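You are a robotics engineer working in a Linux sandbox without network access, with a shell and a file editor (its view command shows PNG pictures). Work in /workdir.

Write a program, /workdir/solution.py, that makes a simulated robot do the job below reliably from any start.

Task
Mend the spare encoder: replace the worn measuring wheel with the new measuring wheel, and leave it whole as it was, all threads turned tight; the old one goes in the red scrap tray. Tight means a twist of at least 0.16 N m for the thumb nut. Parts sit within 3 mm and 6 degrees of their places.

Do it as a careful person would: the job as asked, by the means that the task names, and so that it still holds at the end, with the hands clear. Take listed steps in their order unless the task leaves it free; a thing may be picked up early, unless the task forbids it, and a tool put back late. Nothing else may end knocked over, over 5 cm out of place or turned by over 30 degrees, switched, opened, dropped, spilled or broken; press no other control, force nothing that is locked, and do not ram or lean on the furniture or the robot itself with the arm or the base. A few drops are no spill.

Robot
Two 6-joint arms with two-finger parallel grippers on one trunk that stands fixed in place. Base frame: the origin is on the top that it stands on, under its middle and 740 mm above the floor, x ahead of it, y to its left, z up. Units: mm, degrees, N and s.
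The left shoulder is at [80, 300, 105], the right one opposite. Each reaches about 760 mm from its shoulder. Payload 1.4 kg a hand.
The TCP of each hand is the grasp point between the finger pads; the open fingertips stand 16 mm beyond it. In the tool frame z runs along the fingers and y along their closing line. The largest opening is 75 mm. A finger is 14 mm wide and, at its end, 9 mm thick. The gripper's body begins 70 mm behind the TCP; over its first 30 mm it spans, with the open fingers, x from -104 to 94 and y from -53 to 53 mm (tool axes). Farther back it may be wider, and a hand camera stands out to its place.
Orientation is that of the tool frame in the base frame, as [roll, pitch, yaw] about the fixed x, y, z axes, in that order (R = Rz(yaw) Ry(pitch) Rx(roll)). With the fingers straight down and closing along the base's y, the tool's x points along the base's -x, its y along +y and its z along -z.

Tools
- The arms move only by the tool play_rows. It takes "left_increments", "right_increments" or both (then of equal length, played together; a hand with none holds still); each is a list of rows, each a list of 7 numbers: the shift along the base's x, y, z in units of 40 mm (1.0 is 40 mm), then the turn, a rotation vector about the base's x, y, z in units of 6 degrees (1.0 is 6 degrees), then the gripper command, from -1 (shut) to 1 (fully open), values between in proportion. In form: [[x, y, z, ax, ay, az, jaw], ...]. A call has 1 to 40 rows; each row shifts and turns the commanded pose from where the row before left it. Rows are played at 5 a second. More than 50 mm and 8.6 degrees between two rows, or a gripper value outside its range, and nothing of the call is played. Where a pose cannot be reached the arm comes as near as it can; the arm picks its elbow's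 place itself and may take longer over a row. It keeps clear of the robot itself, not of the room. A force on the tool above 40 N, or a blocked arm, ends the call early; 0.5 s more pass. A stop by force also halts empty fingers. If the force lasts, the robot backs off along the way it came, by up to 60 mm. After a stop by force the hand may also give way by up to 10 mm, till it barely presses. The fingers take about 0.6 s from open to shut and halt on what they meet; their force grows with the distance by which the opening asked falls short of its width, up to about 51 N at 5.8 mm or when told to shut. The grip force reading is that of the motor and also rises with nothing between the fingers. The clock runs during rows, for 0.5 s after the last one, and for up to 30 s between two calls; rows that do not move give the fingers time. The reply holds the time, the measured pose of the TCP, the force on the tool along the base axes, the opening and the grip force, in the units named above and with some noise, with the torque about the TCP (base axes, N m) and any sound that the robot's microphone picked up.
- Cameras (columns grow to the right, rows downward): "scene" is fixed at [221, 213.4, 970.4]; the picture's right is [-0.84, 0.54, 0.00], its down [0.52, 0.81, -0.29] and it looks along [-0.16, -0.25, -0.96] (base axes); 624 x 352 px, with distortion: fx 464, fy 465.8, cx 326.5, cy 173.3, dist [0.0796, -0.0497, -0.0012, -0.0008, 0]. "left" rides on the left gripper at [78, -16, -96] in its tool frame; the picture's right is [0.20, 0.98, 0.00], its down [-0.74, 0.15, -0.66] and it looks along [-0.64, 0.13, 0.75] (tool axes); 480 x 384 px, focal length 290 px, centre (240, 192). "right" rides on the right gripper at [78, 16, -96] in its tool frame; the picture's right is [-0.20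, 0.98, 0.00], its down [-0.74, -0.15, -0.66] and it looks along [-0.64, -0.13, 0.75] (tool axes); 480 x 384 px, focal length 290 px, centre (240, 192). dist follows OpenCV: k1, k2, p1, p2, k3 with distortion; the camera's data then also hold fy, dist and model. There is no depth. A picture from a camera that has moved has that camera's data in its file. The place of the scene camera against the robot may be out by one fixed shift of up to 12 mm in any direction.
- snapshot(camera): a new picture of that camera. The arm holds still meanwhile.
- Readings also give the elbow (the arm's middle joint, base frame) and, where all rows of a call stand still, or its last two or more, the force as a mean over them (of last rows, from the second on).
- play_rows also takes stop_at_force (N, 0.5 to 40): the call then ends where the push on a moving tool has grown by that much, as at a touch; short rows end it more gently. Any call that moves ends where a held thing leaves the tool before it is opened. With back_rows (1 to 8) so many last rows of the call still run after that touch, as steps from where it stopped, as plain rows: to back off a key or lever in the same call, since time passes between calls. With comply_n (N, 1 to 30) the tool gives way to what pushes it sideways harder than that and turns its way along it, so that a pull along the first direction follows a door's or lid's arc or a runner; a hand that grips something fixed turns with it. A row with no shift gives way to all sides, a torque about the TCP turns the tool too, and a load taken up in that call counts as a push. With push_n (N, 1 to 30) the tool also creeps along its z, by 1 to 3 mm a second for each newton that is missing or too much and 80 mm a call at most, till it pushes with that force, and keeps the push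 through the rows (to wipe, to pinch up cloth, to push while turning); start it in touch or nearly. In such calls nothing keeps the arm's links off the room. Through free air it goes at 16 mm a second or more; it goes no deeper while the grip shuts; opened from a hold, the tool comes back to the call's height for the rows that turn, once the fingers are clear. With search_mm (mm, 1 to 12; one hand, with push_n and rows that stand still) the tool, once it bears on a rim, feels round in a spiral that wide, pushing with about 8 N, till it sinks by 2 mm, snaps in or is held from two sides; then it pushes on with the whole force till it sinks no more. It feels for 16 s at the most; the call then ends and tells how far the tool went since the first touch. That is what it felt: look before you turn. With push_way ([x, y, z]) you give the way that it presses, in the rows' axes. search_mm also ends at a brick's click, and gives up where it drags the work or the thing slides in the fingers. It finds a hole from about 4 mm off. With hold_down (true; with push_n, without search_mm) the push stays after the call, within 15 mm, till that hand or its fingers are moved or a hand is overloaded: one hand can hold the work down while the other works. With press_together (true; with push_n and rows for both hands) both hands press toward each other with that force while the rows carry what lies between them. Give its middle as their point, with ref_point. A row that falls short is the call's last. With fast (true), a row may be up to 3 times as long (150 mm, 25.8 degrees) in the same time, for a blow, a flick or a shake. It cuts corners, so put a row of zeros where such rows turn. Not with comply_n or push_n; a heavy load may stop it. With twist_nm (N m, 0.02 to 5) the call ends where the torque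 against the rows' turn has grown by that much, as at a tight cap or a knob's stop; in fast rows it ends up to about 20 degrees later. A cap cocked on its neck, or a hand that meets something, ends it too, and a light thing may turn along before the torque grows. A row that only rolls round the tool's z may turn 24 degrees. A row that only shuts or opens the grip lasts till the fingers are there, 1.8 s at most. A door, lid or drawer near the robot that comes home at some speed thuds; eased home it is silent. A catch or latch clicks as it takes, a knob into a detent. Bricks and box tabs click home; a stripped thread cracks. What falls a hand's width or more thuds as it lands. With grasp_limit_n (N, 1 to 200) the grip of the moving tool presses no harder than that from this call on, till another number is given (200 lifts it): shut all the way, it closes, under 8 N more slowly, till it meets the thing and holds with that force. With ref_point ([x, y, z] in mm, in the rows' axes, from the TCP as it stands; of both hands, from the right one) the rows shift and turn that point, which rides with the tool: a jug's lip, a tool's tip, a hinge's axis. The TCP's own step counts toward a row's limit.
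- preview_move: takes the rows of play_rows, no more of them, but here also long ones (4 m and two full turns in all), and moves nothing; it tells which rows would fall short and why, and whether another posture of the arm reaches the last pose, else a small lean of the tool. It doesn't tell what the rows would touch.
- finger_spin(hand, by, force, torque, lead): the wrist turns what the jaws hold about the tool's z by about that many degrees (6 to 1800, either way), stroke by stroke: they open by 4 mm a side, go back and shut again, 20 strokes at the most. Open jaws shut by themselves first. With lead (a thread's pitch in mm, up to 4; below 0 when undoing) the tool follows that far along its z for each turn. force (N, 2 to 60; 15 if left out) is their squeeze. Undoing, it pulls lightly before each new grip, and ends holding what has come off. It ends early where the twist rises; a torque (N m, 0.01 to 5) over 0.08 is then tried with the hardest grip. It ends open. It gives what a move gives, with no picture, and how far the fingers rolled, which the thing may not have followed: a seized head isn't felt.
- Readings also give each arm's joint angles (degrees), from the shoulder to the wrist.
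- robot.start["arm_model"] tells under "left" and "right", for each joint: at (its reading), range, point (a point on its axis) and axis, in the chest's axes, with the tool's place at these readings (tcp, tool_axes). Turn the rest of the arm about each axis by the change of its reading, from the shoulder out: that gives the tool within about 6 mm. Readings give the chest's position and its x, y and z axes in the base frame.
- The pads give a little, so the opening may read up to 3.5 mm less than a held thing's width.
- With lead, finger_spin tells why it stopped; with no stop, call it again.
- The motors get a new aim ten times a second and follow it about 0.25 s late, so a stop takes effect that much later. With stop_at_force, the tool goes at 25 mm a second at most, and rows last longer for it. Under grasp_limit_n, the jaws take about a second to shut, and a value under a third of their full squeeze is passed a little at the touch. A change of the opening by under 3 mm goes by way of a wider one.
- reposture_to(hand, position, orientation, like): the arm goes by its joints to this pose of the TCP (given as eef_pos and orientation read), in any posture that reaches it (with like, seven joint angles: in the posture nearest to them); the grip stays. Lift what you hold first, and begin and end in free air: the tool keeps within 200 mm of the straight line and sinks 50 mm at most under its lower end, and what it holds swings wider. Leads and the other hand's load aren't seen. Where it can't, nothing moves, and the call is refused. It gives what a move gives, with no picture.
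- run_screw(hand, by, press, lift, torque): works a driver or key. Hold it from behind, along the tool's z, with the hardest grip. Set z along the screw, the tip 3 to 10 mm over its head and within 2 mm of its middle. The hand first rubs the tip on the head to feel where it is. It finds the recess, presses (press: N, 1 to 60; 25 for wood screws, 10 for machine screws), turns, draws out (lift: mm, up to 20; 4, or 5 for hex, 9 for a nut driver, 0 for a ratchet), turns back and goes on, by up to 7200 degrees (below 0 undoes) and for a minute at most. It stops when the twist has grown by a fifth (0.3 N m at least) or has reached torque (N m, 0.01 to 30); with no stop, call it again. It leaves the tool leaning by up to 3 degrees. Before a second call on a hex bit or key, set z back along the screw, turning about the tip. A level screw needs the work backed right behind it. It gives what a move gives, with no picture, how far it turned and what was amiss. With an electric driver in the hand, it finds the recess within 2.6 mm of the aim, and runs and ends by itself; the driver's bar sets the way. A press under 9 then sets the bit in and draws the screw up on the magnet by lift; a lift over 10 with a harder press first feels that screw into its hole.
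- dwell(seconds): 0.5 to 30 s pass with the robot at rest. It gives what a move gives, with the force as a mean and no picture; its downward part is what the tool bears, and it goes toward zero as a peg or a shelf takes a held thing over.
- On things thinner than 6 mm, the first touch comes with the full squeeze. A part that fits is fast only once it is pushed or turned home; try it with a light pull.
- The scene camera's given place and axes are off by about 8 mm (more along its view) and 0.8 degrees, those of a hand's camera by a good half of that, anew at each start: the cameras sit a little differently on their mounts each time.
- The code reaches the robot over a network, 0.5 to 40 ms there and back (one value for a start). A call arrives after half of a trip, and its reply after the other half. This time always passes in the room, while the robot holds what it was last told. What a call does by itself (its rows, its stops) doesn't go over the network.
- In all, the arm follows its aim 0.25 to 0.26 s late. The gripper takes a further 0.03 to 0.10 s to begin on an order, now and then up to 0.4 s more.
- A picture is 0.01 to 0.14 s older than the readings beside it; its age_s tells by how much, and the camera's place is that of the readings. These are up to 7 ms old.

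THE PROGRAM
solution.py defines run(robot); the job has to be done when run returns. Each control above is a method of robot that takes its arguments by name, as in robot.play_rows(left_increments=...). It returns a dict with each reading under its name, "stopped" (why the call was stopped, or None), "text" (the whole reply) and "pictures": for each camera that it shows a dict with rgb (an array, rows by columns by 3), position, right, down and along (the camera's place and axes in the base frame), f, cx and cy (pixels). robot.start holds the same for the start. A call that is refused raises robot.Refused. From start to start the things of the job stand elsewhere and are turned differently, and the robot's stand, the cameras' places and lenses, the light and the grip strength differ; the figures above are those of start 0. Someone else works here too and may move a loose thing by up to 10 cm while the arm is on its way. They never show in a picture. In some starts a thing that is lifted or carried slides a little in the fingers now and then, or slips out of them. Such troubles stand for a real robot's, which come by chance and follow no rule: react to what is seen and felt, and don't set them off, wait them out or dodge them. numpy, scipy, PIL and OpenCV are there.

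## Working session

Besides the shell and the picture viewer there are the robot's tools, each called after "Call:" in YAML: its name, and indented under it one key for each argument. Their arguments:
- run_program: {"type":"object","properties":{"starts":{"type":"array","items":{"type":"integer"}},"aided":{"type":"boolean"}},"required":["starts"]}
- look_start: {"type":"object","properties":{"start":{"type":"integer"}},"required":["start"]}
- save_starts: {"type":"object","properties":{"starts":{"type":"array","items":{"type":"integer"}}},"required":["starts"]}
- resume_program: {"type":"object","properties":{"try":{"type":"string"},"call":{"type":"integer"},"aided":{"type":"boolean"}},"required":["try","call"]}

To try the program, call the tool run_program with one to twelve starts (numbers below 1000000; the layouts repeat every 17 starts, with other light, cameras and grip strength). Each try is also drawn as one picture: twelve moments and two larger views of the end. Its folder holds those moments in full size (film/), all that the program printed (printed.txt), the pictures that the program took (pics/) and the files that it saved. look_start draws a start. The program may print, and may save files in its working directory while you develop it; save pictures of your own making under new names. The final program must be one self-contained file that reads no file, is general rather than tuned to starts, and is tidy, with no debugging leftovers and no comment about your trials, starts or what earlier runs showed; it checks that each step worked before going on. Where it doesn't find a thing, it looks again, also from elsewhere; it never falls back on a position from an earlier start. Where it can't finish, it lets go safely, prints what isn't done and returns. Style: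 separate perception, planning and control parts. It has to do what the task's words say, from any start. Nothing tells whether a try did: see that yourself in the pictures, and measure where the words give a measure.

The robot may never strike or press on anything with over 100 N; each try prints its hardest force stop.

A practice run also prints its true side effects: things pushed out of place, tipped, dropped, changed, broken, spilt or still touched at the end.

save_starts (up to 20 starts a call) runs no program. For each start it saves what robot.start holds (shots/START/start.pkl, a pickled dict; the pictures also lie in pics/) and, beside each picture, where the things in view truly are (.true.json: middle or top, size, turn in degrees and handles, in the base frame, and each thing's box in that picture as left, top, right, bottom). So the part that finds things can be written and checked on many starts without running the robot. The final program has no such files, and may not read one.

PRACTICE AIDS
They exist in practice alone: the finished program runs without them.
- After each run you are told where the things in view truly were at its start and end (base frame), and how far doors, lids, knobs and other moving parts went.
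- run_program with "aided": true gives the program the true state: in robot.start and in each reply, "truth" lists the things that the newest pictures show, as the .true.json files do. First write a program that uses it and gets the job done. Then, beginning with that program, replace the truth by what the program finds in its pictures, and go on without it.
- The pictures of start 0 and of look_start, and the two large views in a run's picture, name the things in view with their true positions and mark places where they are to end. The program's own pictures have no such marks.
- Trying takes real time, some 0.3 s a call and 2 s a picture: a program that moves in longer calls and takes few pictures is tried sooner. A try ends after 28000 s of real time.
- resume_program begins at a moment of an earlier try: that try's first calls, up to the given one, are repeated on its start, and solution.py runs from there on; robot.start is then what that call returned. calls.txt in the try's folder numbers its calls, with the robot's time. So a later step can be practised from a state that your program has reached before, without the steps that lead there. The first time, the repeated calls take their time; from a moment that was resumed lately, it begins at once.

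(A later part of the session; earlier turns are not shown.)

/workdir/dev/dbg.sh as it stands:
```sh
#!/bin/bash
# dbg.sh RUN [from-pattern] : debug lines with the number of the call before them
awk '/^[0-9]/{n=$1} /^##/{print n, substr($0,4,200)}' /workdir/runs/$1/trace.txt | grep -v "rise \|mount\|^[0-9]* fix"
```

Call:
run_program:
  starts: [377,378,379,380,381,382,383,384,385,386,387,388]
  aided: true

```text
start 377: the program ran to its end; ended at 684 s after 405 calls; force stops 0; side effects: none; picture: runs/042_start377/film.png
truly, at the start (base frame, mm): new measuring wheel middle [-1.0, 140.0, 12.0], turned -55.0 degrees; thumb nut middle [130.0, 30.0, 111.0], turned -90.0 degrees; worn measuring wheel middle [130.0, 30.0, 78.0], turned -90.0 degrees; red scrap tray top [108.0, -138.0, 4.0], turned -98.0 degrees; scrap tray middle [108.0, -138.0, 14.0], turned -98.0 degrees
truly, at the end (base frame, mm): new measuring wheel middle [130.0, 30.0, 78.0], turned 88.0 degrees; clamp washer middle [130.0, 30.0, 95.0], turned -97.0 degrees; thumb nut middle [130.0, 30.0, 111.0], turned 8.0 degrees; worn measuring wheel middle [107.0, -137.0, 16.0], turned -32.0 degrees; red scrap tray top [108.0, -138.0, 4.0], turned -98.0 degrees; scrap tray middle [108.0, -138.0, 14.0], turned -98.0 degrees
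Done: the new wheel is on, the thumb nut is tight and the worn wheel is in the tray.

start 378: the program ran to its end; ended at 647 s after 425 calls; force stops 0; side effects: none; picture: runs/042_start378/film.png
truly, at the start (base frame, mm): new measuring wheel middle [203.0, 171.0, 12.0], turned -40.0 degrees; thumb nut middle [130.0, 30.0, 111.0], turned -90.0 degrees; worn measuring wheel middle [130.0, 30.0, 78.0], turned -90.0 degrees; red scrap tray top [207.0, -195.0, 4.0], turned -101.0 degrees; scrap tray middle [207.0, -195.0, 14.0], turned -101.0 degrees
truly, at the end (base frame, mm): new measuring wheel middle [130.0, 30.0, 78.0], turned -89.0 degrees; clamp washer middle [130.0, 31.0, 95.0], turned -98.0 degrees; thumb nut middle [130.0, 30.0, 111.0], turned 28.0 degrees; worn measuring wheel middle [211.0, -202.0, 16.0], turned -162.0 degrees; red scrap tray top [207.0, -195.0, 4.0], turned -101.0 degrees; scrap tray middle [207.0, -195.0, 14.0], turned -101.0 degrees
Done: the new wheel is on, the thumb nut is tight and the worn wheel is in the tray.

start 379: the program ran to its end; ended at 626 s after 419 calls; force stops 0; side effects: none; picture: runs/042_start379/film.png
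truly, at the start (base frame, mm): new measuring wheel middle [142.0, 167.0, 12.0], turned -43.0 degrees; thumb nut middle [130.0, 30.0, 111.0], turned -90.0 degrees; worn measuring wheel middle [130.0, 30.0, 78.0], turned -90.0 degrees; red scrap tray top [239.0, -124.0, 4.0], turned -70.0 degrees; scrap tray middle [239.0, -124.0, 14.0], turned -70.0 degrees
truly, at the end (base frame, mm): new measuring wheel middle [130.0, 30.0, 78.0], turned 30.0 degrees; clamp washer middle [130.0, 30.0, 95.0], turned -97.0 degrees; thumb nut middle [130.0, 30.0, 111.0], turned 14.0 degrees; worn measuring wheel middle [247.0, -121.0, 16.0], turned -106.0 degrees; red scrap tray top [239.0, -124.0, 4.0], turned -70.0 degrees; scrap tray middle [239.0, -124.0, 14.0], turned -70.0 degrees
Done: the new wheel is on, the thumb nut is tight and the worn wheel is in the tray.

start 380: the program ran to its end; ended at 445 s after 219 calls; force stops 0; side effects: none; picture: runs/042_start380/film.png
truly, at the start (base frame, mm): new measuring wheel middle [122.0, 191.0, 12.0], turned -83.0 degrees; thumb nut middle [130.0, 30.0, 111.0], turned -90.0 degrees; worn measuring wheel middle [130.0, 30.0, 78.0], turned -90.0 degrees; red scrap tray top [222.0, -146.0, 4.0], turned -88.0 degrees; scrap tray middle [222.0, -146.0, 14.0], turned -88.0 degrees
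truly, at the end (base frame, mm): new measuring wheel middle [122.0, 191.0, 12.0], turned -83.0 degrees; clamp washer middle [286.0, -45.0, 5.0], turned 143.0 degrees; thumb nut middle [208.0, 140.0, 11.0], turned -3.0 degrees; worn measuring wheel middle [131.0, 29.0, 98.0], turned -75.0 degrees; red scrap tray top [222.0, -146.0, 4.0], turned -88.0 degrees; scrap tray middle [222.0, -146.0, 14.0], turned -88.0 degrees
Setback: the washer slipped out of the fingers.
Setback: the worn wheel slipped out of the fingers.
Setback: the encoder was not made out.
Setback: the encoder was not made out.
Setback: the encoder was not made out.
Setback: the encoder was not made out.
Setback: the encoder was not made out.
Setback: the encoder was not made out.
Setback: the encoder was not made out.
Setback: the encoder was not made out.
Setback: the encoder was not made out.
Setback: the encoder was not made out.
Setback: the encoder was not made out.
Stopped: it failed 12 times.  Not done: scrap the worn wheel; fit the new wheel; refit the washer; tighten the thumb nut

start 381: the program ran to its end; ended at 712 s after 436 calls; force stops 0; side effects: none; picture: runs/042_start381/film.png
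truly, at the start (base frame, mm): new measuring wheel middle [32.0, 167.0, 12.0], turned -81.0 degrees; thumb nut middle [130.0, 30.0, 111.0], turned -90.0 degrees; worn measuring wheel middle [130.0, 30.0, 78.0], turned -90.0 degrees; red scrap tray top [203.0, -133.0, 4.0], turned -91.0 degrees; scrap tray middle [203.0, -133.0, 14.0], turned -91.0 degrees
truly, at the end (base frame, mm): new measuring wheel middle [130.0, 30.0, 78.0], turned -29.0 degrees; clamp washer middle [130.0, 30.0, 95.0], turned -95.0 degrees; thumb nut middle [130.0, 30.0, 111.0], turned 30.0 degrees; worn measuring wheel middle [206.0, -132.0, 16.0], turned -101.0 degrees; red scrap tray top [203.0, -133.0, 4.0], turned -91.0 degrees; scrap tray middle [203.0, -133.0, 14.0], turned -91.0 degrees
Setback: the new wheel has slid in the fingers.
Done: the new wheel is on, the thumb nut is tight and the worn wheel is in the tray.

start 382: the program ran to its end; ended at 760 s after 579 calls; force stops 0; side effects: none; picture: runs/042_start382/film.png
truly, at the start (base frame, mm): new measuring wheel middle [25.0, 147.0, 12.0], turned -57.0 degrees; thumb nut middle [130.0, 30.0, 111.0], turned -90.0 degrees; worn measuring wheel middle [130.0, 30.0, 78.0], turned -90.0 degrees; red scrap tray top [245.0, -125.0, 4.0], turned -105.0 degrees; scrap tray middle [245.0, -125.0, 14.0], turned -105.0 degrees
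truly, at the end (base frame, mm): new measuring wheel middle [130.0, 30.0, 78.0], turned -30.0 degrees; clamp washer middle [130.0, 31.0, 95.0], turned -98.0 degrees; thumb nut middle [130.0, 30.0, 111.0], turned 27.0 degrees; worn measuring wheel middle [245.0, -129.0, 16.0], turned -106.0 degrees; red scrap tray top [245.0, -125.0, 4.0], turned -105.0 degrees; scrap tray middle [245.0, -125.0, 14.0], turned -105.0 degrees
Setback: the new wheel is not where it was.
Setback: the new wheel slipped out of the fingers.
Done: the new wheel is on, the thumb nut is tight and the worn wheel is in the tray.

start 383: the program ran to its end; ended at 652 s after 423 calls; force stops 0; side effects: none; picture: runs/042_start383/film.png
truly, at the start (base frame, mm): new measuring wheel middle [191.0, 211.0, 12.0], turned -37.0 degrees; thumb nut middle [130.0, 30.0, 111.0], turned -90.0 degrees; worn measuring wheel middle [130.0, 30.0, 78.0], turned -90.0 degrees; red scrap tray top [222.0, -174.0, 4.0], turned -104.0 degrees; scrap tray middle [222.0, -174.0, 14.0], turned -104.0 degrees
truly, at the end (base frame, mm): new measuring wheel middle [130.0, 30.0, 78.0], turned 31.0 degrees; clamp washer middle [130.0, 30.0, 95.0], turned -99.0 degrees; thumb nut middle [130.0, 30.0, 111.0], turned 26.0 degrees; worn measuring wheel middle [225.0, -177.0, 16.0], turned -115.0 degrees; red scrap tray top [222.0, -174.0, 4.0], turned -104.0 degrees; scrap tray middle [222.0, -174.0, 14.0], turned -104.0 degrees
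Done: the new wheel is on, the thumb nut is tight and the worn wheel is in the tray.

start 384: the program ran to its end; ended at 711 s after 406 calls; force stops 0; side effects: none; picture: runs/042_start384/film.png
truly, at the start (base frame, mm): new measuring wheel middle [165.0, 234.0, 12.0], turned -79.0 degrees; thumb nut middle [130.0, 30.0, 111.0], turned -90.0 degrees; worn measuring wheel middle [130.0, 30.0, 78.0], turned -90.0 degrees; red scrap tray top [239.0, -118.0, 4.0], turned -91.0 degrees; scrap tray middle [239.0, -118.0, 14.0], turned -91.0 degrees
truly, at the end (base frame, mm): new measuring wheel middle [130.0, 30.0, 78.0], turned -29.0 degrees; clamp washer middle [130.0, 31.0, 95.0], turned -98.0 degrees; thumb nut middle [130.0, 30.0, 111.0], turned 27.0 degrees; worn measuring wheel middle [242.0, -118.0, 16.0], turned -106.0 degrees; red scrap tray top [239.0, -118.0, 4.0], turned -91.0 degrees; scrap tray middle [239.0, -118.0, 14.0], turned -91.0 degrees
Done: the new wheel is on, the thumb nut is tight and the worn wheel is in the tray.

start 385: the program ran to its end; ended at 1065 s after 825 calls; force stops 0; side effects: none; picture: runs/042_start385/film.png
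truly, at the start (base frame, mm): new measuring wheel middle [217.0, 192.0, 12.0], turned -105.0 degrees; thumb nut middle [130.0, 30.0, 111.0], turned -90.0 degrees; worn measuring wheel middle [130.0, 30.0, 78.0], turned -90.0 degrees; red scrap tray top [222.0, -135.0, 4.0], turned -84.0 degrees; scrap tray middle [222.0, -135.0, 14.0], turned -84.0 degrees
truly, at the end (base frame, mm): new measuring wheel middle [130.0, 30.0, 78.0], turned -89.0 degrees; clamp washer middle [130.0, 30.0, 95.0], turned -84.0 degrees; thumb nut middle [130.0, 30.0, 111.0], turned 27.0 degrees; worn measuring wheel middle [223.0, -138.0, 16.0], turned -105.0 degrees; red scrap tray top [222.0, -135.0, 4.0], turned -84.0 degrees; scrap tray middle [222.0, -135.0, 14.0], turned -84.0 degrees
Setback: the worn wheel slipped out of the fingers.
Setback: the worn wheel slipped out of the fingers.
Setback: the washer does not go down the spindle.
Setback: the washer does not go down the spindle.
Setback: the washer does not go down the spindle.
Setback: the washer does not go down the spindle.
Done: the new wheel is on, the thumb nut is tight and the worn wheel is in the tray.

start 386: the program ran to its end; ended at 709 s after 452 calls; force stops 0; side effects: none; picture: runs/042_start386/film.png
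truly, at the start (base frame, mm): new measuring wheel middle [38.0, 120.0, 12.0], turned -104.0 degrees; clamp washer middle [130.0, 30.0, 95.0], turned -90.0 degrees; thumb nut middle [130.0, 30.0, 111.0], turned -90.0 degrees; worn measuring wheel middle [130.0, 30.0, 78.0], turned -90.0 degrees; red scrap tray top [198.0, -120.0, 4.0], turned -71.0 degrees; scrap tray middle [198.0, -120.0, 14.0], turned -71.0 degrees
truly, at the end (base frame, mm): new measuring wheel middle [130.0, 30.0, 78.0], turned 31.0 degrees; clamp washer middle [130.0, 30.0, 95.0], turned -99.0 degrees; thumb nut middle [130.0, 30.0, 111.0], turned 25.0 degrees; worn measuring wheel middle [204.0, -119.0, 16.0], turned -97.0 degrees; red scrap tray top [198.0, -120.0, 4.0], turned -71.0 degrees; scrap tray middle [198.0, -120.0, 14.0], turned -71.0 degrees
Done: the new wheel is on, the thumb nut is tight and the worn wheel is in the tray.

start 387: the program ran to its end; ended at 767 s after 443 calls; force stops 0; side effects: none; picture: runs/042_start387/film.png
truly, at the start (base frame, mm): new measuring wheel middle [14.0, 150.0, 12.0], turned -34.0 degrees; thumb nut middle [130.0, 30.0, 111.0], turned -90.0 degrees; worn measuring wheel middle [130.0, 30.0, 78.0], turned -90.0 degrees; red scrap tray top [229.0, -109.0, 4.0], turned -109.0 degrees; scrap tray middle [229.0, -109.0, 14.0], turned -109.0 degrees
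truly, at the end (base frame, mm): new measuring wheel middle [130.0, 30.0, 78.0], turned 29.0 degrees; clamp washer middle [130.0, 30.0, 95.0], turned -99.0 degrees; thumb nut middle [130.0, 30.0, 111.0], turned 10.0 degrees; worn measuring wheel middle [233.0, -108.0, 16.0], turned -103.0 degrees; red scrap tray top [229.0, -109.0, 4.0], turned -109.0 degrees; scrap tray middle [229.0, -109.0, 14.0], turned -109.0 degrees
Done: the new wheel is on, the thumb nut is tight and the worn wheel is in the tray.

start 388: the program ran to its end; ended at 766 s after 423 calls; force stops 0; side effects: none; picture: runs/042_start388/film.png
truly, at the start (base frame, mm): new measuring wheel middle [12.0, 148.0, 12.0], turned -97.0 degrees; thumb nut middle [130.0, 30.0, 111.0], turned -90.0 degrees; worn measuring wheel middle [130.0, 30.0, 78.0], turned -90.0 degrees; red scrap tray top [172.0, -127.0, 4.0], turned -69.0 degrees; scrap tray middle [172.0, -127.0, 14.0], turned -69.0 degrees
truly, at the end (base frame, mm): new measuring wheel middle [130.0, 30.0, 78.0], turned 30.0 degrees; clamp washer middle [130.0, 31.0, 95.0], turned -98.0 degrees; thumb nut middle [130.0, 30.0, 111.0], turned 27.0 degrees; worn measuring wheel middle [173.0, -128.0, 16.0], turned -93.0 degrees; red scrap tray top [172.0, -127.0, 4.0], turned -69.0 degrees; scrap tray middle [172.0, -127.0, 14.0], turned -69.0 degrees
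Done: the new wheel is on, the thumb nut is tight and the worn wheel is in the tray.
```

```bash
cd /workdir; grep -v preview runs/042_start380/trace.txt | grep -A34 -B12 "worn wheel slipped" | cut -c1-250; dev/dbg.sh 042_start380 | tail -26
```

```text
152 _steer<lower<reach_for_seated<lift_off<take<scra t308.2 r d[  1.5  -1.9 -12.   -0.8   0.1  -0.5] p[136.3, 17.4, 133.1] o[-179.0, 6.3, -121.5] F[-0.6, 0.8, 1.5] Mz0.05 w40.2 g0.1 
153 _steer<lower<reach_for_seated<lift_off<take<scra t308.9 r d[  0.8   1.1 -12.    0.2  -0.2  -0.1] p[137.8, 18.6, 121.9] o[-179.0, 6.5, -121.6] F[0.7, 3.5, 3.3] Mz0.08 w40.2 g0.1 
154 _steer<lower<reach_for_seated<lift_off<take<scra t309.7 r d[-0.3  0.3 -5.1  0.  -0.1 -0.1] p[137.1, 19.1, 117.3] o[-178.9, 6.6, -122.1] F[0.3, -0.1, 3.1] Mz0.05 w40.2 g0.1 
155 _steer<lower<reach_for_seated<lift_off<take<scra t310.4 r d[ 0.2 -0.  -0.5  0.  -0.   0.3] p[137.5, 18.9, 116.1] o[-179.0, 6.6, -122.1] F[0.1, 0.6, 1.8] Mz0.01 w40.2 g0.1 
156 look<sight_encoder<reach_for_seated<lift_off<tak right new m [122, 191, 12] y-83 t0; clamp [286, -45, 5] y143 t180; thumb [208, 140, 11] y-3 t0; worn  [130, 30, 78] y-90 t0
## fix [-23.9   6.8  -2.9   1.8   0.6   1.9] 0.96 118
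157 _steer<lower<lower_round<reach_for_seated<lift_o t311.4 r d[ 0.5  0.8 -6.  -0.  -0.3  0.2] p[139.0, 19.8, 110.2] o[-178.4, 6.9, -122.0] F[-1.0, -0.2, 2.6] Mz0.0 w40.2 g0.1 
158 _steer<lower<lower_round<reach_for_seated<lift_o t312.4 r d[-0.5  0.1 -6.  -0.   0.2  0.2] p[139.1, 20.2, 101.9] o[-178.4, 6.6, -122.0] F[-3.0, -5.7, -2.3] Mz-0.08 w40.2 g0.0 
159 _steer<lower<lower_round<reach_for_seated<lift_o t313.1 r d[-0.6 -0.2 -3.1  0.2  0.   0.2] p[138.6, 20.4, 98.0] o[-178.4, 6.8, -121.9] F[0.9, 3.0, 3.1] Mz-0.02 w40.2 g0.1 
## miss [-0.4 -0.4  0.8  0.1  0.2  0.2] 0.0
160 grip<grasp<lift_off<take<scrap<persist t314.2 r d[0. 0. 0. 0. 0. 0.] p[138.1, 20.8, 98.1] o[-178.8, 6.7, -121.8] F[-0.2, 0.2, 1.5] Mz-0.06 w20.6 g57.2 
161 rise<lift_clear<lift_off<take<scrap<persist t317.1 r d[ 0.  0. 61.  0.  0.  0.] p[137.6, 19.3, 152.1] o[-178.9, 6.6, -121.7] F[1.6, 4.8, 3.5] Mz0.05 w0.0 g43.4 stopped in row 11 (right hand): the held thing left the tool; the commanded pose is no
## Setback: the worn wheel slipped out of the fingers.
162 grip<withdraw<free_hand<persist t318.2 r d[0. 0. 0. 0. 0. 0.] p[137.6, 18.6, 150.3] o[-178.8, 6.4, -121.7] F[-0.1, 0.6, 0.4] Mz-0.02 w16.3 g0.1 
164 travel<travel<go_to_rest<use<locate<persist t322.6 r d[ 177.2 -325.3  -23.1   -1.5    9.4  -60.5] p[316.8, -306.1, 129.9] o[-178.7, -2.4, 177.5] F[-1.2, 0.4, 0.1] Mz-0.01 w16.3 g0.1 
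166 travel<travel<go<visit_encoder<locate<persist t326.2 l d[-178.4 -265.5   38.8   -2.3  -10.8  -60.2] p[119.4, 18.4, 167.6] o[-176.3, 15.8, 120.7] F[0.0, 2.3, -1.1] Mz-0.02 w16.0 g0.2 
167 look<sight_encoder<visit_encoder<locate<persist left new m [122, 191, 12] y-83 t0; clamp [286, -45, 5] y143 t180; thumb [208, 140, 11] y-3 t0; worn  [131, 29, 98] y-75 t7
## bad fix 0.51 44
## Setback: the encoder was not made out.
169 travel<travel<go_to_rest<persist t333.4 l d[178.4 265.5 -38.8   1.6  11.8  60.2] p[297.2, 284.6, 129.2] o[-177.5, 4.4, -179.4] F[-3.1, -0.7, -1.9] Mz0.06 w16.0 g0.1 
171 travel<travel<go<visit_encoder<locate<persist t337.2 l d[-178.4 -265.5   38.8   -2.6  -12.1  -90.2] p[120.9, 18.9, 168.9] o[-178.6, 17.2, 90.8] F[0.9, 0.6, -0.9] Mz0.05 w16.0 g0.1 
172 look<sight_encoder<visit_encoder<locate<persist left new m [122, 191, 12] y-83 t0; clamp [286, -45, 5] y143 t180; thumb [208, 140, 11] y-3 t0; worn  [131, 29, 98] y-75 t7
## bad fix 0.64 50
## Setback: the encoder was not made out.
174 travel<travel<go_to_rest<persist t344.7 l d[178.4 265.5 -38.8   1.8  13.6  90.2] p[296.9, 283.8, 128.8] o[-177.4, 4.3, 180.0] F[-3.9, -1.6, -2.7] Mz-0.04 w16.0 g0.0 
176 travel<travel<go<visit_encoder<locate<persist t348.4 l d[-178.4 -265.5   38.8   -2.6  -11.4  -75.2] p[119.6, 19.5, 167.7] o[-177.6, 17.0, 106.0] F[-0.2, 3.6, -3.7] Mz0.04 w16.0 g0.0 
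177 look<sight_encoder<visit_encoder<locate<persist left new m [122, 191, 12] y-83 t0; clamp [286, -45, 5] y143 t180; thumb [208, 140, 11] y-3 t0; worn  [131, 29, 98] y-75 t7
## bad fix 0.63 53
## Setback: the encoder was not made out.
179 travel<travel<go_to_rest<persist t356.0 l d[178.4 265.5 -38.8   1.3  12.8  75.2] p[296.0, 284.1, 128.2] o[-177.7, 4.5, -179.7] F[-3.0, -0.2, -1.8] Mz-0.01 w16.0 g0.1 
181 travel<travel<go<visit_encoder<locate<persist t359.6 l d[-178.4 -265.5   38.8   -2.2  -10.7  -60.3] p[119.4, 19.3, 167.7] o[-176.3, 15.8, 120.7] F[0.0, 1.2, -1.3] Mz-0.03 w16.0 g0.0 
182 look<sight_encoder<visit_encoder<locate<persist left new m [122, 191, 12] y-83 t0; clamp [286, -45, 5] y143 t180; thumb [208, 140, 11] y-3 t0; worn  [131, 29, 98] y-75 t7
## bad fix 0.52 45
## Setback: the encoder was not made out.
184 travel<travel<go_to_rest<persist t367.2 l d[178.4 265.5 -38.8   1.6  11.8  60.2] p[295.5, 283.2, 127.9] o[-177.5, 4.3, -179.5] F[-3.1, -0.2, -2.6] Mz0.01 w16.0 g0.1 
186 travel<travel<go<visit_encoder<locate<persist t371.0 l d[-178.4 -265.5   38.8   -2.7  -12.   -90.2] p[119.9, 19.6, 167.6] o[-178.5, 17.3, 90.8] F[-0.5, 3.9, -3.6] Mz0.06 w16.0 g0.1 
187 look<sight_encoder<visit_encoder<locate<persist left new m [122, 191, 12] y-83 t0; clamp [286, -45, 5] y143 t180; thumb [208, 140, 11] y-3 t0; worn  [131, 29, 98] y-75 t7
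## bad fix 0.63 51
## Setback: the encoder was not made out.
189 travel<travel<go_to_rest<persist t378.5 l d[178.4 265.5 -38.8   1.8  13.7  90.2] p[295.7, 284.5, 127.5] o[-177.3, 4.5, 179.8] F[-4.1, 0.0, -1.4] Mz-0.04 w16.0 g0.2 
191 travel<travel<go<visit_encoder<locate<persist t382.3 l d[-178.4 -265.5   38.8   -2.5  -11.5  -75.2] p[119.7, 18.9, 165.6] o[-177.4, 16.7, 105.9] F[-1.3, 5.1, -4.4] Mz0.09 w16.0 g0.1 
192 look<sight_encoder<visit_encoder<locate<persist left new m [122, 191, 12] y-83 t0; clamp [286, -45, 5] y143 t180; thumb [208, 140, 11] y-3 t0; worn  [131, 29, 98] y-75 t7
## bad fix 0.59 50
## Setback: the encoder was not made out.
194 travel<travel<go_to_rest<persist t389.7 l d[178.4 265.5 -38.8   1.6  12.7  75.2] p[296.0, 283.6, 128.1] o[-177.7, 4.4, -180.0] F[-6.8, -0.8, -3.9] Mz0.0 w16.0 g0.1 
196 travel<travel<go<visit_encoder<locate<persist t393.2 l d[-178.4 -265.5   38.8   -2.3  -10.7  -60.3] p[118.8, 18.8, 167.0] o[-176.4, 15.8, 120.6] F[0.5, 2.0, -2.9] Mz-0.02 w16.0 g0.1 
197 look<sight_encoder<visit_encoder<locate<persist left new m [122, 191, 12] y-83 t0; clamp [286, -45, 5] y143 t180; thumb [208, 140, 11] y-3 t0; worn  [131, 29, 98] y-75 t7
159 miss [-0.4 -0.4  0.8  0.1  0.2  0.2] 0.0
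161 Setback: the worn wheel slipped out of the fingers.
167 bad fix 0.51 44
167 Setback: the encoder was not made out.
172 bad fix 0.64 50
172 Setback: the encoder was not made out.
177 bad fix 0.63 53
177 Setback: the encoder was not made out.
182 bad fix 0.52 45
182 Setback: the encoder was not made out.
187 bad fix 0.63 51
187 Setback: the encoder was not made out.
192 bad fix 0.59 50
192 Setback: the encoder was not made out.
197 bad fix 0.61 46
197 Setback: the encoder was not made out.
202 bad fix 0.62 51
202 Setback: the encoder was not made out.
207 bad fix 0.59 51
207 Setback: the encoder was not made out.
212 bad fix 0.64 49
212 Setback: the encoder was not made out.
217 bad fix 0.62 50
217 Setback: the encoder was not made out.
217 Stopped: it failed 12 times.  Not done: scrap the worn wheel; fit the new wheel; refit the washer; tighten the thumb nut
219 real time 448
```

```bash
cd /workdir; dev/dbg.sh 042_start385 | grep -v "hover\|table \|spot\|lying" | sed -n 8,140p; for d in runs/042_start*; do echo "$d $(grep -h '## gap' $d/trace.txt | awk '{printf "%s ", $3}')"; done
```

```text
177 Setback: the worn wheel slipped out of the fingers.
183 spindle worn wheel [ 0.1 -0.1 -0.1 -0.  -0.1  0. ] 1.0 44
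197 miss [ 0.2  0.   0.2 -0.1 -0.1 -0.1] 1.8
203 Setback: the worn wheel slipped out of the fingers.
209 spindle worn wheel [ 0.1 -0.1 -0.2  0.  -0.1 -0. ] 1.0 44
222 miss [-0.2  0.4 -0.3  0.   0.1  0.1] 0.0
227 held worn wheel 1.0 33 [ 2.9 -0.  29.5] [-7.7 -0. ]
227 bore in hand 0.5 20.7
238 set down [ 213.6 -146.2    0.9] 1
261 miss [-0.3  0.1  0.6  0.2  0.   0. ] 0.0
265 held new wheel 0.83 60 [ 4.   0.3 29.3] [-8.3 -0.5]
265 bore in hand -0.3 21.0
268 held new wheel 0.88 63 [ 3.9  0.3 29.5] [-8.3 -0.5]
268 bore in hand 0.4 21.9
272 held new wheel 0.88 63 [ 3.9  0.3 29.5] [-8.2 -0.5]
272 bore in hand -0.1 22.1
272 miss [ 1.4 -0.4  0.3 -0.1 -0.1  0.1]
290 gap -0.5 [-0.1  0.3 49.5  0.5  0.1 -0. ]
296 spindle new wheel [-0.  -0.1 -0.1  0.1  0.1 -0. ] 0.95 81
309 miss [-1.2  0.1 -0.6  0.1  0.  -0.2] 7.3
318 held washer 0.93 28 [ 0.6  0.5 18.4] [-0.8 -0.5]
321 held washer 0.97 30 [ 0.2  0.4 18.9] [ 0.5 -0.1]
325 held washer 0.9 27 [ 0.1  0.6 18.6] [ 3.  -0.6]
325 miss [ 0.8 -0.4  0.2  2.9  0.8  0. ]
333 gap 18.5 [-0.7 -0.   6.5  0.5  0.1  0. ]
334 gap 18.5 [-0.1 -0.1  6.5  1.   0.4  1.2]
338 held washer 0.9 28 [ 0.   0.5 18.8] [ 3.5 -1. ]
342 held washer 0.87 27 [-0.3  0.6 19.4] [ 4.  -0.9]
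342 miss [ 1.4 -0.7  0.7  0.8  0.2  0. ]
349 gap 17.3 [0.1 0.7 7.7 0.7 0.1 0.1]
350 gap 17.1 [-0.3 -0.8  7.9  1.2  0.1  0.7]
354 held washer 0.94 29 [-0.3  0.6 19.4] [ 4.4 -0.7]
358 held washer 0.87 27 [-0.4  0.6 19.6] [ 4.  -0.3]
358 miss [ 0.9 -0.4 -0.2 -0.1 -0.7  0. ]
363 gap 16.6 [0.7 0.1 8.4 0.8 0.1 0.1]
364 gap 16.6 [ 0.  -1.3  8.4  1.   0.7  1.1]
365 gap 16.5 [ 0.5 -2.3  8.5  1.1  0.8  1.1]
366 gap 16.7 [ 0.9 -2.6  8.3  0.6  0.6  1. ]
366 Setback: the washer does not go down the spindle.
377 set down [252.2  -7.3  -3.6] 1
397 miss [ 0.1  0.9 -0.5  0.1  0.  -0.1] 8.0
410 held washer 0.93 28 [-1.3  0.6 19.1] [ 0.6 -0.3]
413 held washer 0.97 29 [-1.2  0.3 18.7] [2.2 0.4]
417 held washer 0.93 28 [-1.   0.1 18.5] [1.3 1.4]
417 miss [ 0.6  1.6 -0.1  0.1 -1.2  0. ]
421 gap 18.7 [ 0.2 -0.5  6.3  0.1 -0.2  0. ]
422 gap 18.3 [ 0.4 -2.1  6.7  0.6  0.3  1.3]
426 held washer 0.9 27 [-1.   0.1 18.5] [2.3 1.7]
431 held washer 0.97 29 [-1.4  0.3 19.3] [2.1 1.7]
431 miss [ 0.5 -0.3  2.4 -0.3 -0.2  0. ]
436 gap 17.4 [-0.2  0.2  7.6  0.6  0.1  0. ]
437 gap 17.5 [ 0.7 -1.3  7.5  1.2 -0.1  0.6]
441 held washer 0.97 29 [-1.2  0.1 18.7] [2.3 2. ]
445 held washer 0.97 29 [-1.5  0.3 19.5] [2.2 1.7]
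445 miss [ 0.1 -1.   0.7 -0.6  0.1 -0. ]
449 gap 17.6 [ 0.2 -0.6  7.4  0.1  0.3  0. ]
450 gap 17.4 [ 0.3 -1.9  7.6  0.6  0.4  1.1]
454 held washer 0.97 29 [-1.4  0.2 19. ] [2.6 1.9]
458 held washer 0.93 28 [-1.5  0.3 19.4] [2.  1.9]
458 miss [ 1.6 -0.1  1.3 -0.6 -0.4  0. ]
462 gap 17.6 [0.8 0.6 7.4 0.3 0.  0. ]
463 gap 17.7 [-0.7 -1.8  7.3  0.6  0.1  1. ]
467 held washer 0.97 29 [-1.2  0.1 18.7] [2.5 2. ]
471 held washer 0.97 29 [-1.4  0.2 19.3] [2.2 1.6]
471 miss [ 0.7 -0.9  1.4 -0.6 -0.  -0. ]
471 Setback: the washer does not go down the spindle.
481 set down [249.9  -4.6  -2.6] 0
504 miss [ 0.4 -0.  -0.2  0.  -0.1 -0.2] 6.8
513 held washer 0.93 28 [-0.7  0.4 19.2] [-0.3 -0.3]
516 held washer 0.9 27 [-1.1  0.6 19.8] [ 0.9 -1.1]
520 held washer 0.93 28 [-1.   0.7 19.7] [ 1.  -1.6]
520 miss [1.5 0.3 0.8 0.6 0.6 0. ]
526 gap 17.8 [ 0.3 -0.3  7.2  0.2 -0.1  0.1]
527 gap 17.9 [-1.3 -1.5  7.1  0.2 -0.1  0.5]
532 held washer 0.97 29 [-1.3  0.6 20. ] [ 0.9 -1.7]
535 held washer 0.93 28 [-1.   0.7 19.7] [ 0.8 -2.1]
536 miss [ 1.1 -0.4  0.6 -0.2  0.1 -0. ]
540 gap 17.4 [ 1.  -0.3  7.6  0.5  0.2 -0.1]
541 gap 17.0 [-1.3 -2.6  8.   0.7  0.8  0.6]
546 held washer 1.0 30 [-1.2  0.5 19.9] [ 0.6 -1.8]
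549 held washer 0.87 26 [-1.   0.6 19.7] [ 0.6 -2. ]
549 miss [ 1.4 -0.3 -0.4 -0.2 -0.1  0. ]
554 gap 17.2 [ 0.3 -0.2  7.8  0.4  0.  -0.2]
555 gap 16.8 [-1.1 -1.9  8.2  0.6  0.6  1.1]
556 gap 16.9 [-1.1 -2.8  8.1  0.7  0.8  1. ]
557 gap 16.9 [-1.  -3.   8.1  0.6  0.6  1. ]
557 Setback: the washer does not go down the spindle.
567 set down [250.   -4.5  -3. ] 0
589 miss [-0.2  0.6 -0.9  0.2  0.  -0.2] 8.2
598 held washer 0.93 28 [-1.5  0.5 18.8] [-1.  -0.6]
601 held washer 0.97 29 [-2.2  0.5 19.5] [ 1.5 -0.6]
604 held washer 0.93 28 [-2.4  0.6 19.6] [ 3.9 -0.6]
604 miss [0.6 1.  1.4 2.8 0.7 0. ]
609 gap 18.0 [0.2 0.7 7.  0.6 0.1 0. ]
610 gap 17.9 [ 0.4 -0.9  7.1  0.8  0.2  0.9]
614 held washer 0.93 28 [-2.4  0.6 19.6] [ 3.5 -0.9]
617 held washer 0.83 25 [-2.8  0.6 20.5] [ 4.6 -0.7]
617 miss [ 2.2  0.   2.9  0.5 -0.1 -0. ]
625 gap 16.2 [0.3 0.2 8.8 1.1 0.3 0.1]
626 gap 16.4 [-0.6 -1.   8.6  1.1  0.2  1.1]
627 gap 16.4 [-0.6 -1.4  8.6  1.1  0.1  1. ]
628 gap 16.3 [-0.2 -2.2  8.7  0.8  0.2  1.3]
628 Setback: the washer does not go down the spindle.
639 set down [250.1  -5.3  -3.4] 0
661 miss [-0.2  0.2 -0.5  0.2  0.  -0. ] 7.5
671 held washer 0.93 28 [-1.4  0.5 19.6] [-0.3 -0.4]
674 held washer 0.97 29 [-1.8  0.4 19.7] [2.9 0.1]
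679 held washer 0.93 28 [-1.8  0.3 20.3] [2.  0.7]
679 miss [-0.4  1.   3.  -0.3 -0.8  0. ]
686 gap 17.2 [-0.1 -0.1  7.8  0.7  0.4  0.1]
687 gap 17.3 [ 0.  -1.8  7.8  0.8  0.9  0.8]
691 held washer 0.97 29 [-1.7  0.2 19.7] [2.4 1.1]
695 held washer 1.0 30 [-1.9  0.3 20.4] [2.2 1.3]
695 miss [ 1.7  0.1  1.6 -0.3 -0.3  0. ]
700 gap 17.0 [ 0.2  0.1  8.   0.7  0.1 -0.1]
701 gap 17.2 [-0.6 -0.9  7.8  1.3 -0.2  1. ]
705 held washer 0.93 28 [-1.8  0.2 19.7] [3.  1.8]
709 held washer 1.0 30 [-1.9  0.3 20.4] [1.8 1.8]
709 miss [ 0.6 -0.2  0.9 -0.9 -0.7  0. ]
717 gap -2.5 [ 0.2  0.9 27.5  0.9  0.3 -0.2]
723 spindle washer [-0.2 -0.3 -1.1 -0.   0.   0. ] 0.92 44
735 miss [-0.5  0.3  0.1 -0.  -0.1 -0.2] 0.0
739 held thumb nut 0.97 33 [ 0.7  0.  25.7] [-0.3  0.2]
742 held thumb nut 0.88 30 [ 0.   0.1 26.3] [0.4 0.3]
745 held thumb nut 0.88 30 [ 0.   0.2 26.5] [-0.7  0.6]
745 miss [ 1.3 -1.2  0.7 -0.4 -0.6 -0. ]
752 nut at [ -0.3  -0.4 107.6]
753 nut at [  0.    1.2 105.6]
823 spindle thumb nut [-0.  -0.7 -0.6  0.3 -0.   0. ] 0.79 38
825 Done: the new wheel is on, the thumb nut is tight and the worn wheel is in the tray.
825 real time 1027
runs/042_start377 -1.0 23.1 19.8 19.8 0.2 
runs/042_start378 0.4 19.2 19.0 -0.0 
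runs/042_start379 -0.2 20.0 19.8 19.7 0.2 
runs/042_start380 
runs/042_start381 0.8 18.7 18.9 -1.4 
runs/042_start382 -1.4 17.5 17.2 -1.1 
runs/042_start383 -0.9 19.6 19.5 0.4 
runs/042_start384 0.0 18.3 17.8 -1.2 
runs/042_start385 -0.5 18.5 18.5 17.3 17.1 16.6 16.6 16.5 16.7 18.7 18.3 17.4 17.5 17.6 17.4 17.6 17.7 17.8 17.9 17.4 17.0 17.2 16.8 16.9 16.9 18.0 17.9 16.2 16.4 16.4 16.3 17.2 17.3 17.0 17.2 -2.5 
runs/042_start386 -0.2 20.0 19.5 -0.1 
runs/042_start387 -0.8 18.4 18.3 0.1 
runs/042_start388 0.4 18.4 18.6 19.5 19.5 19.8 0.1 
```

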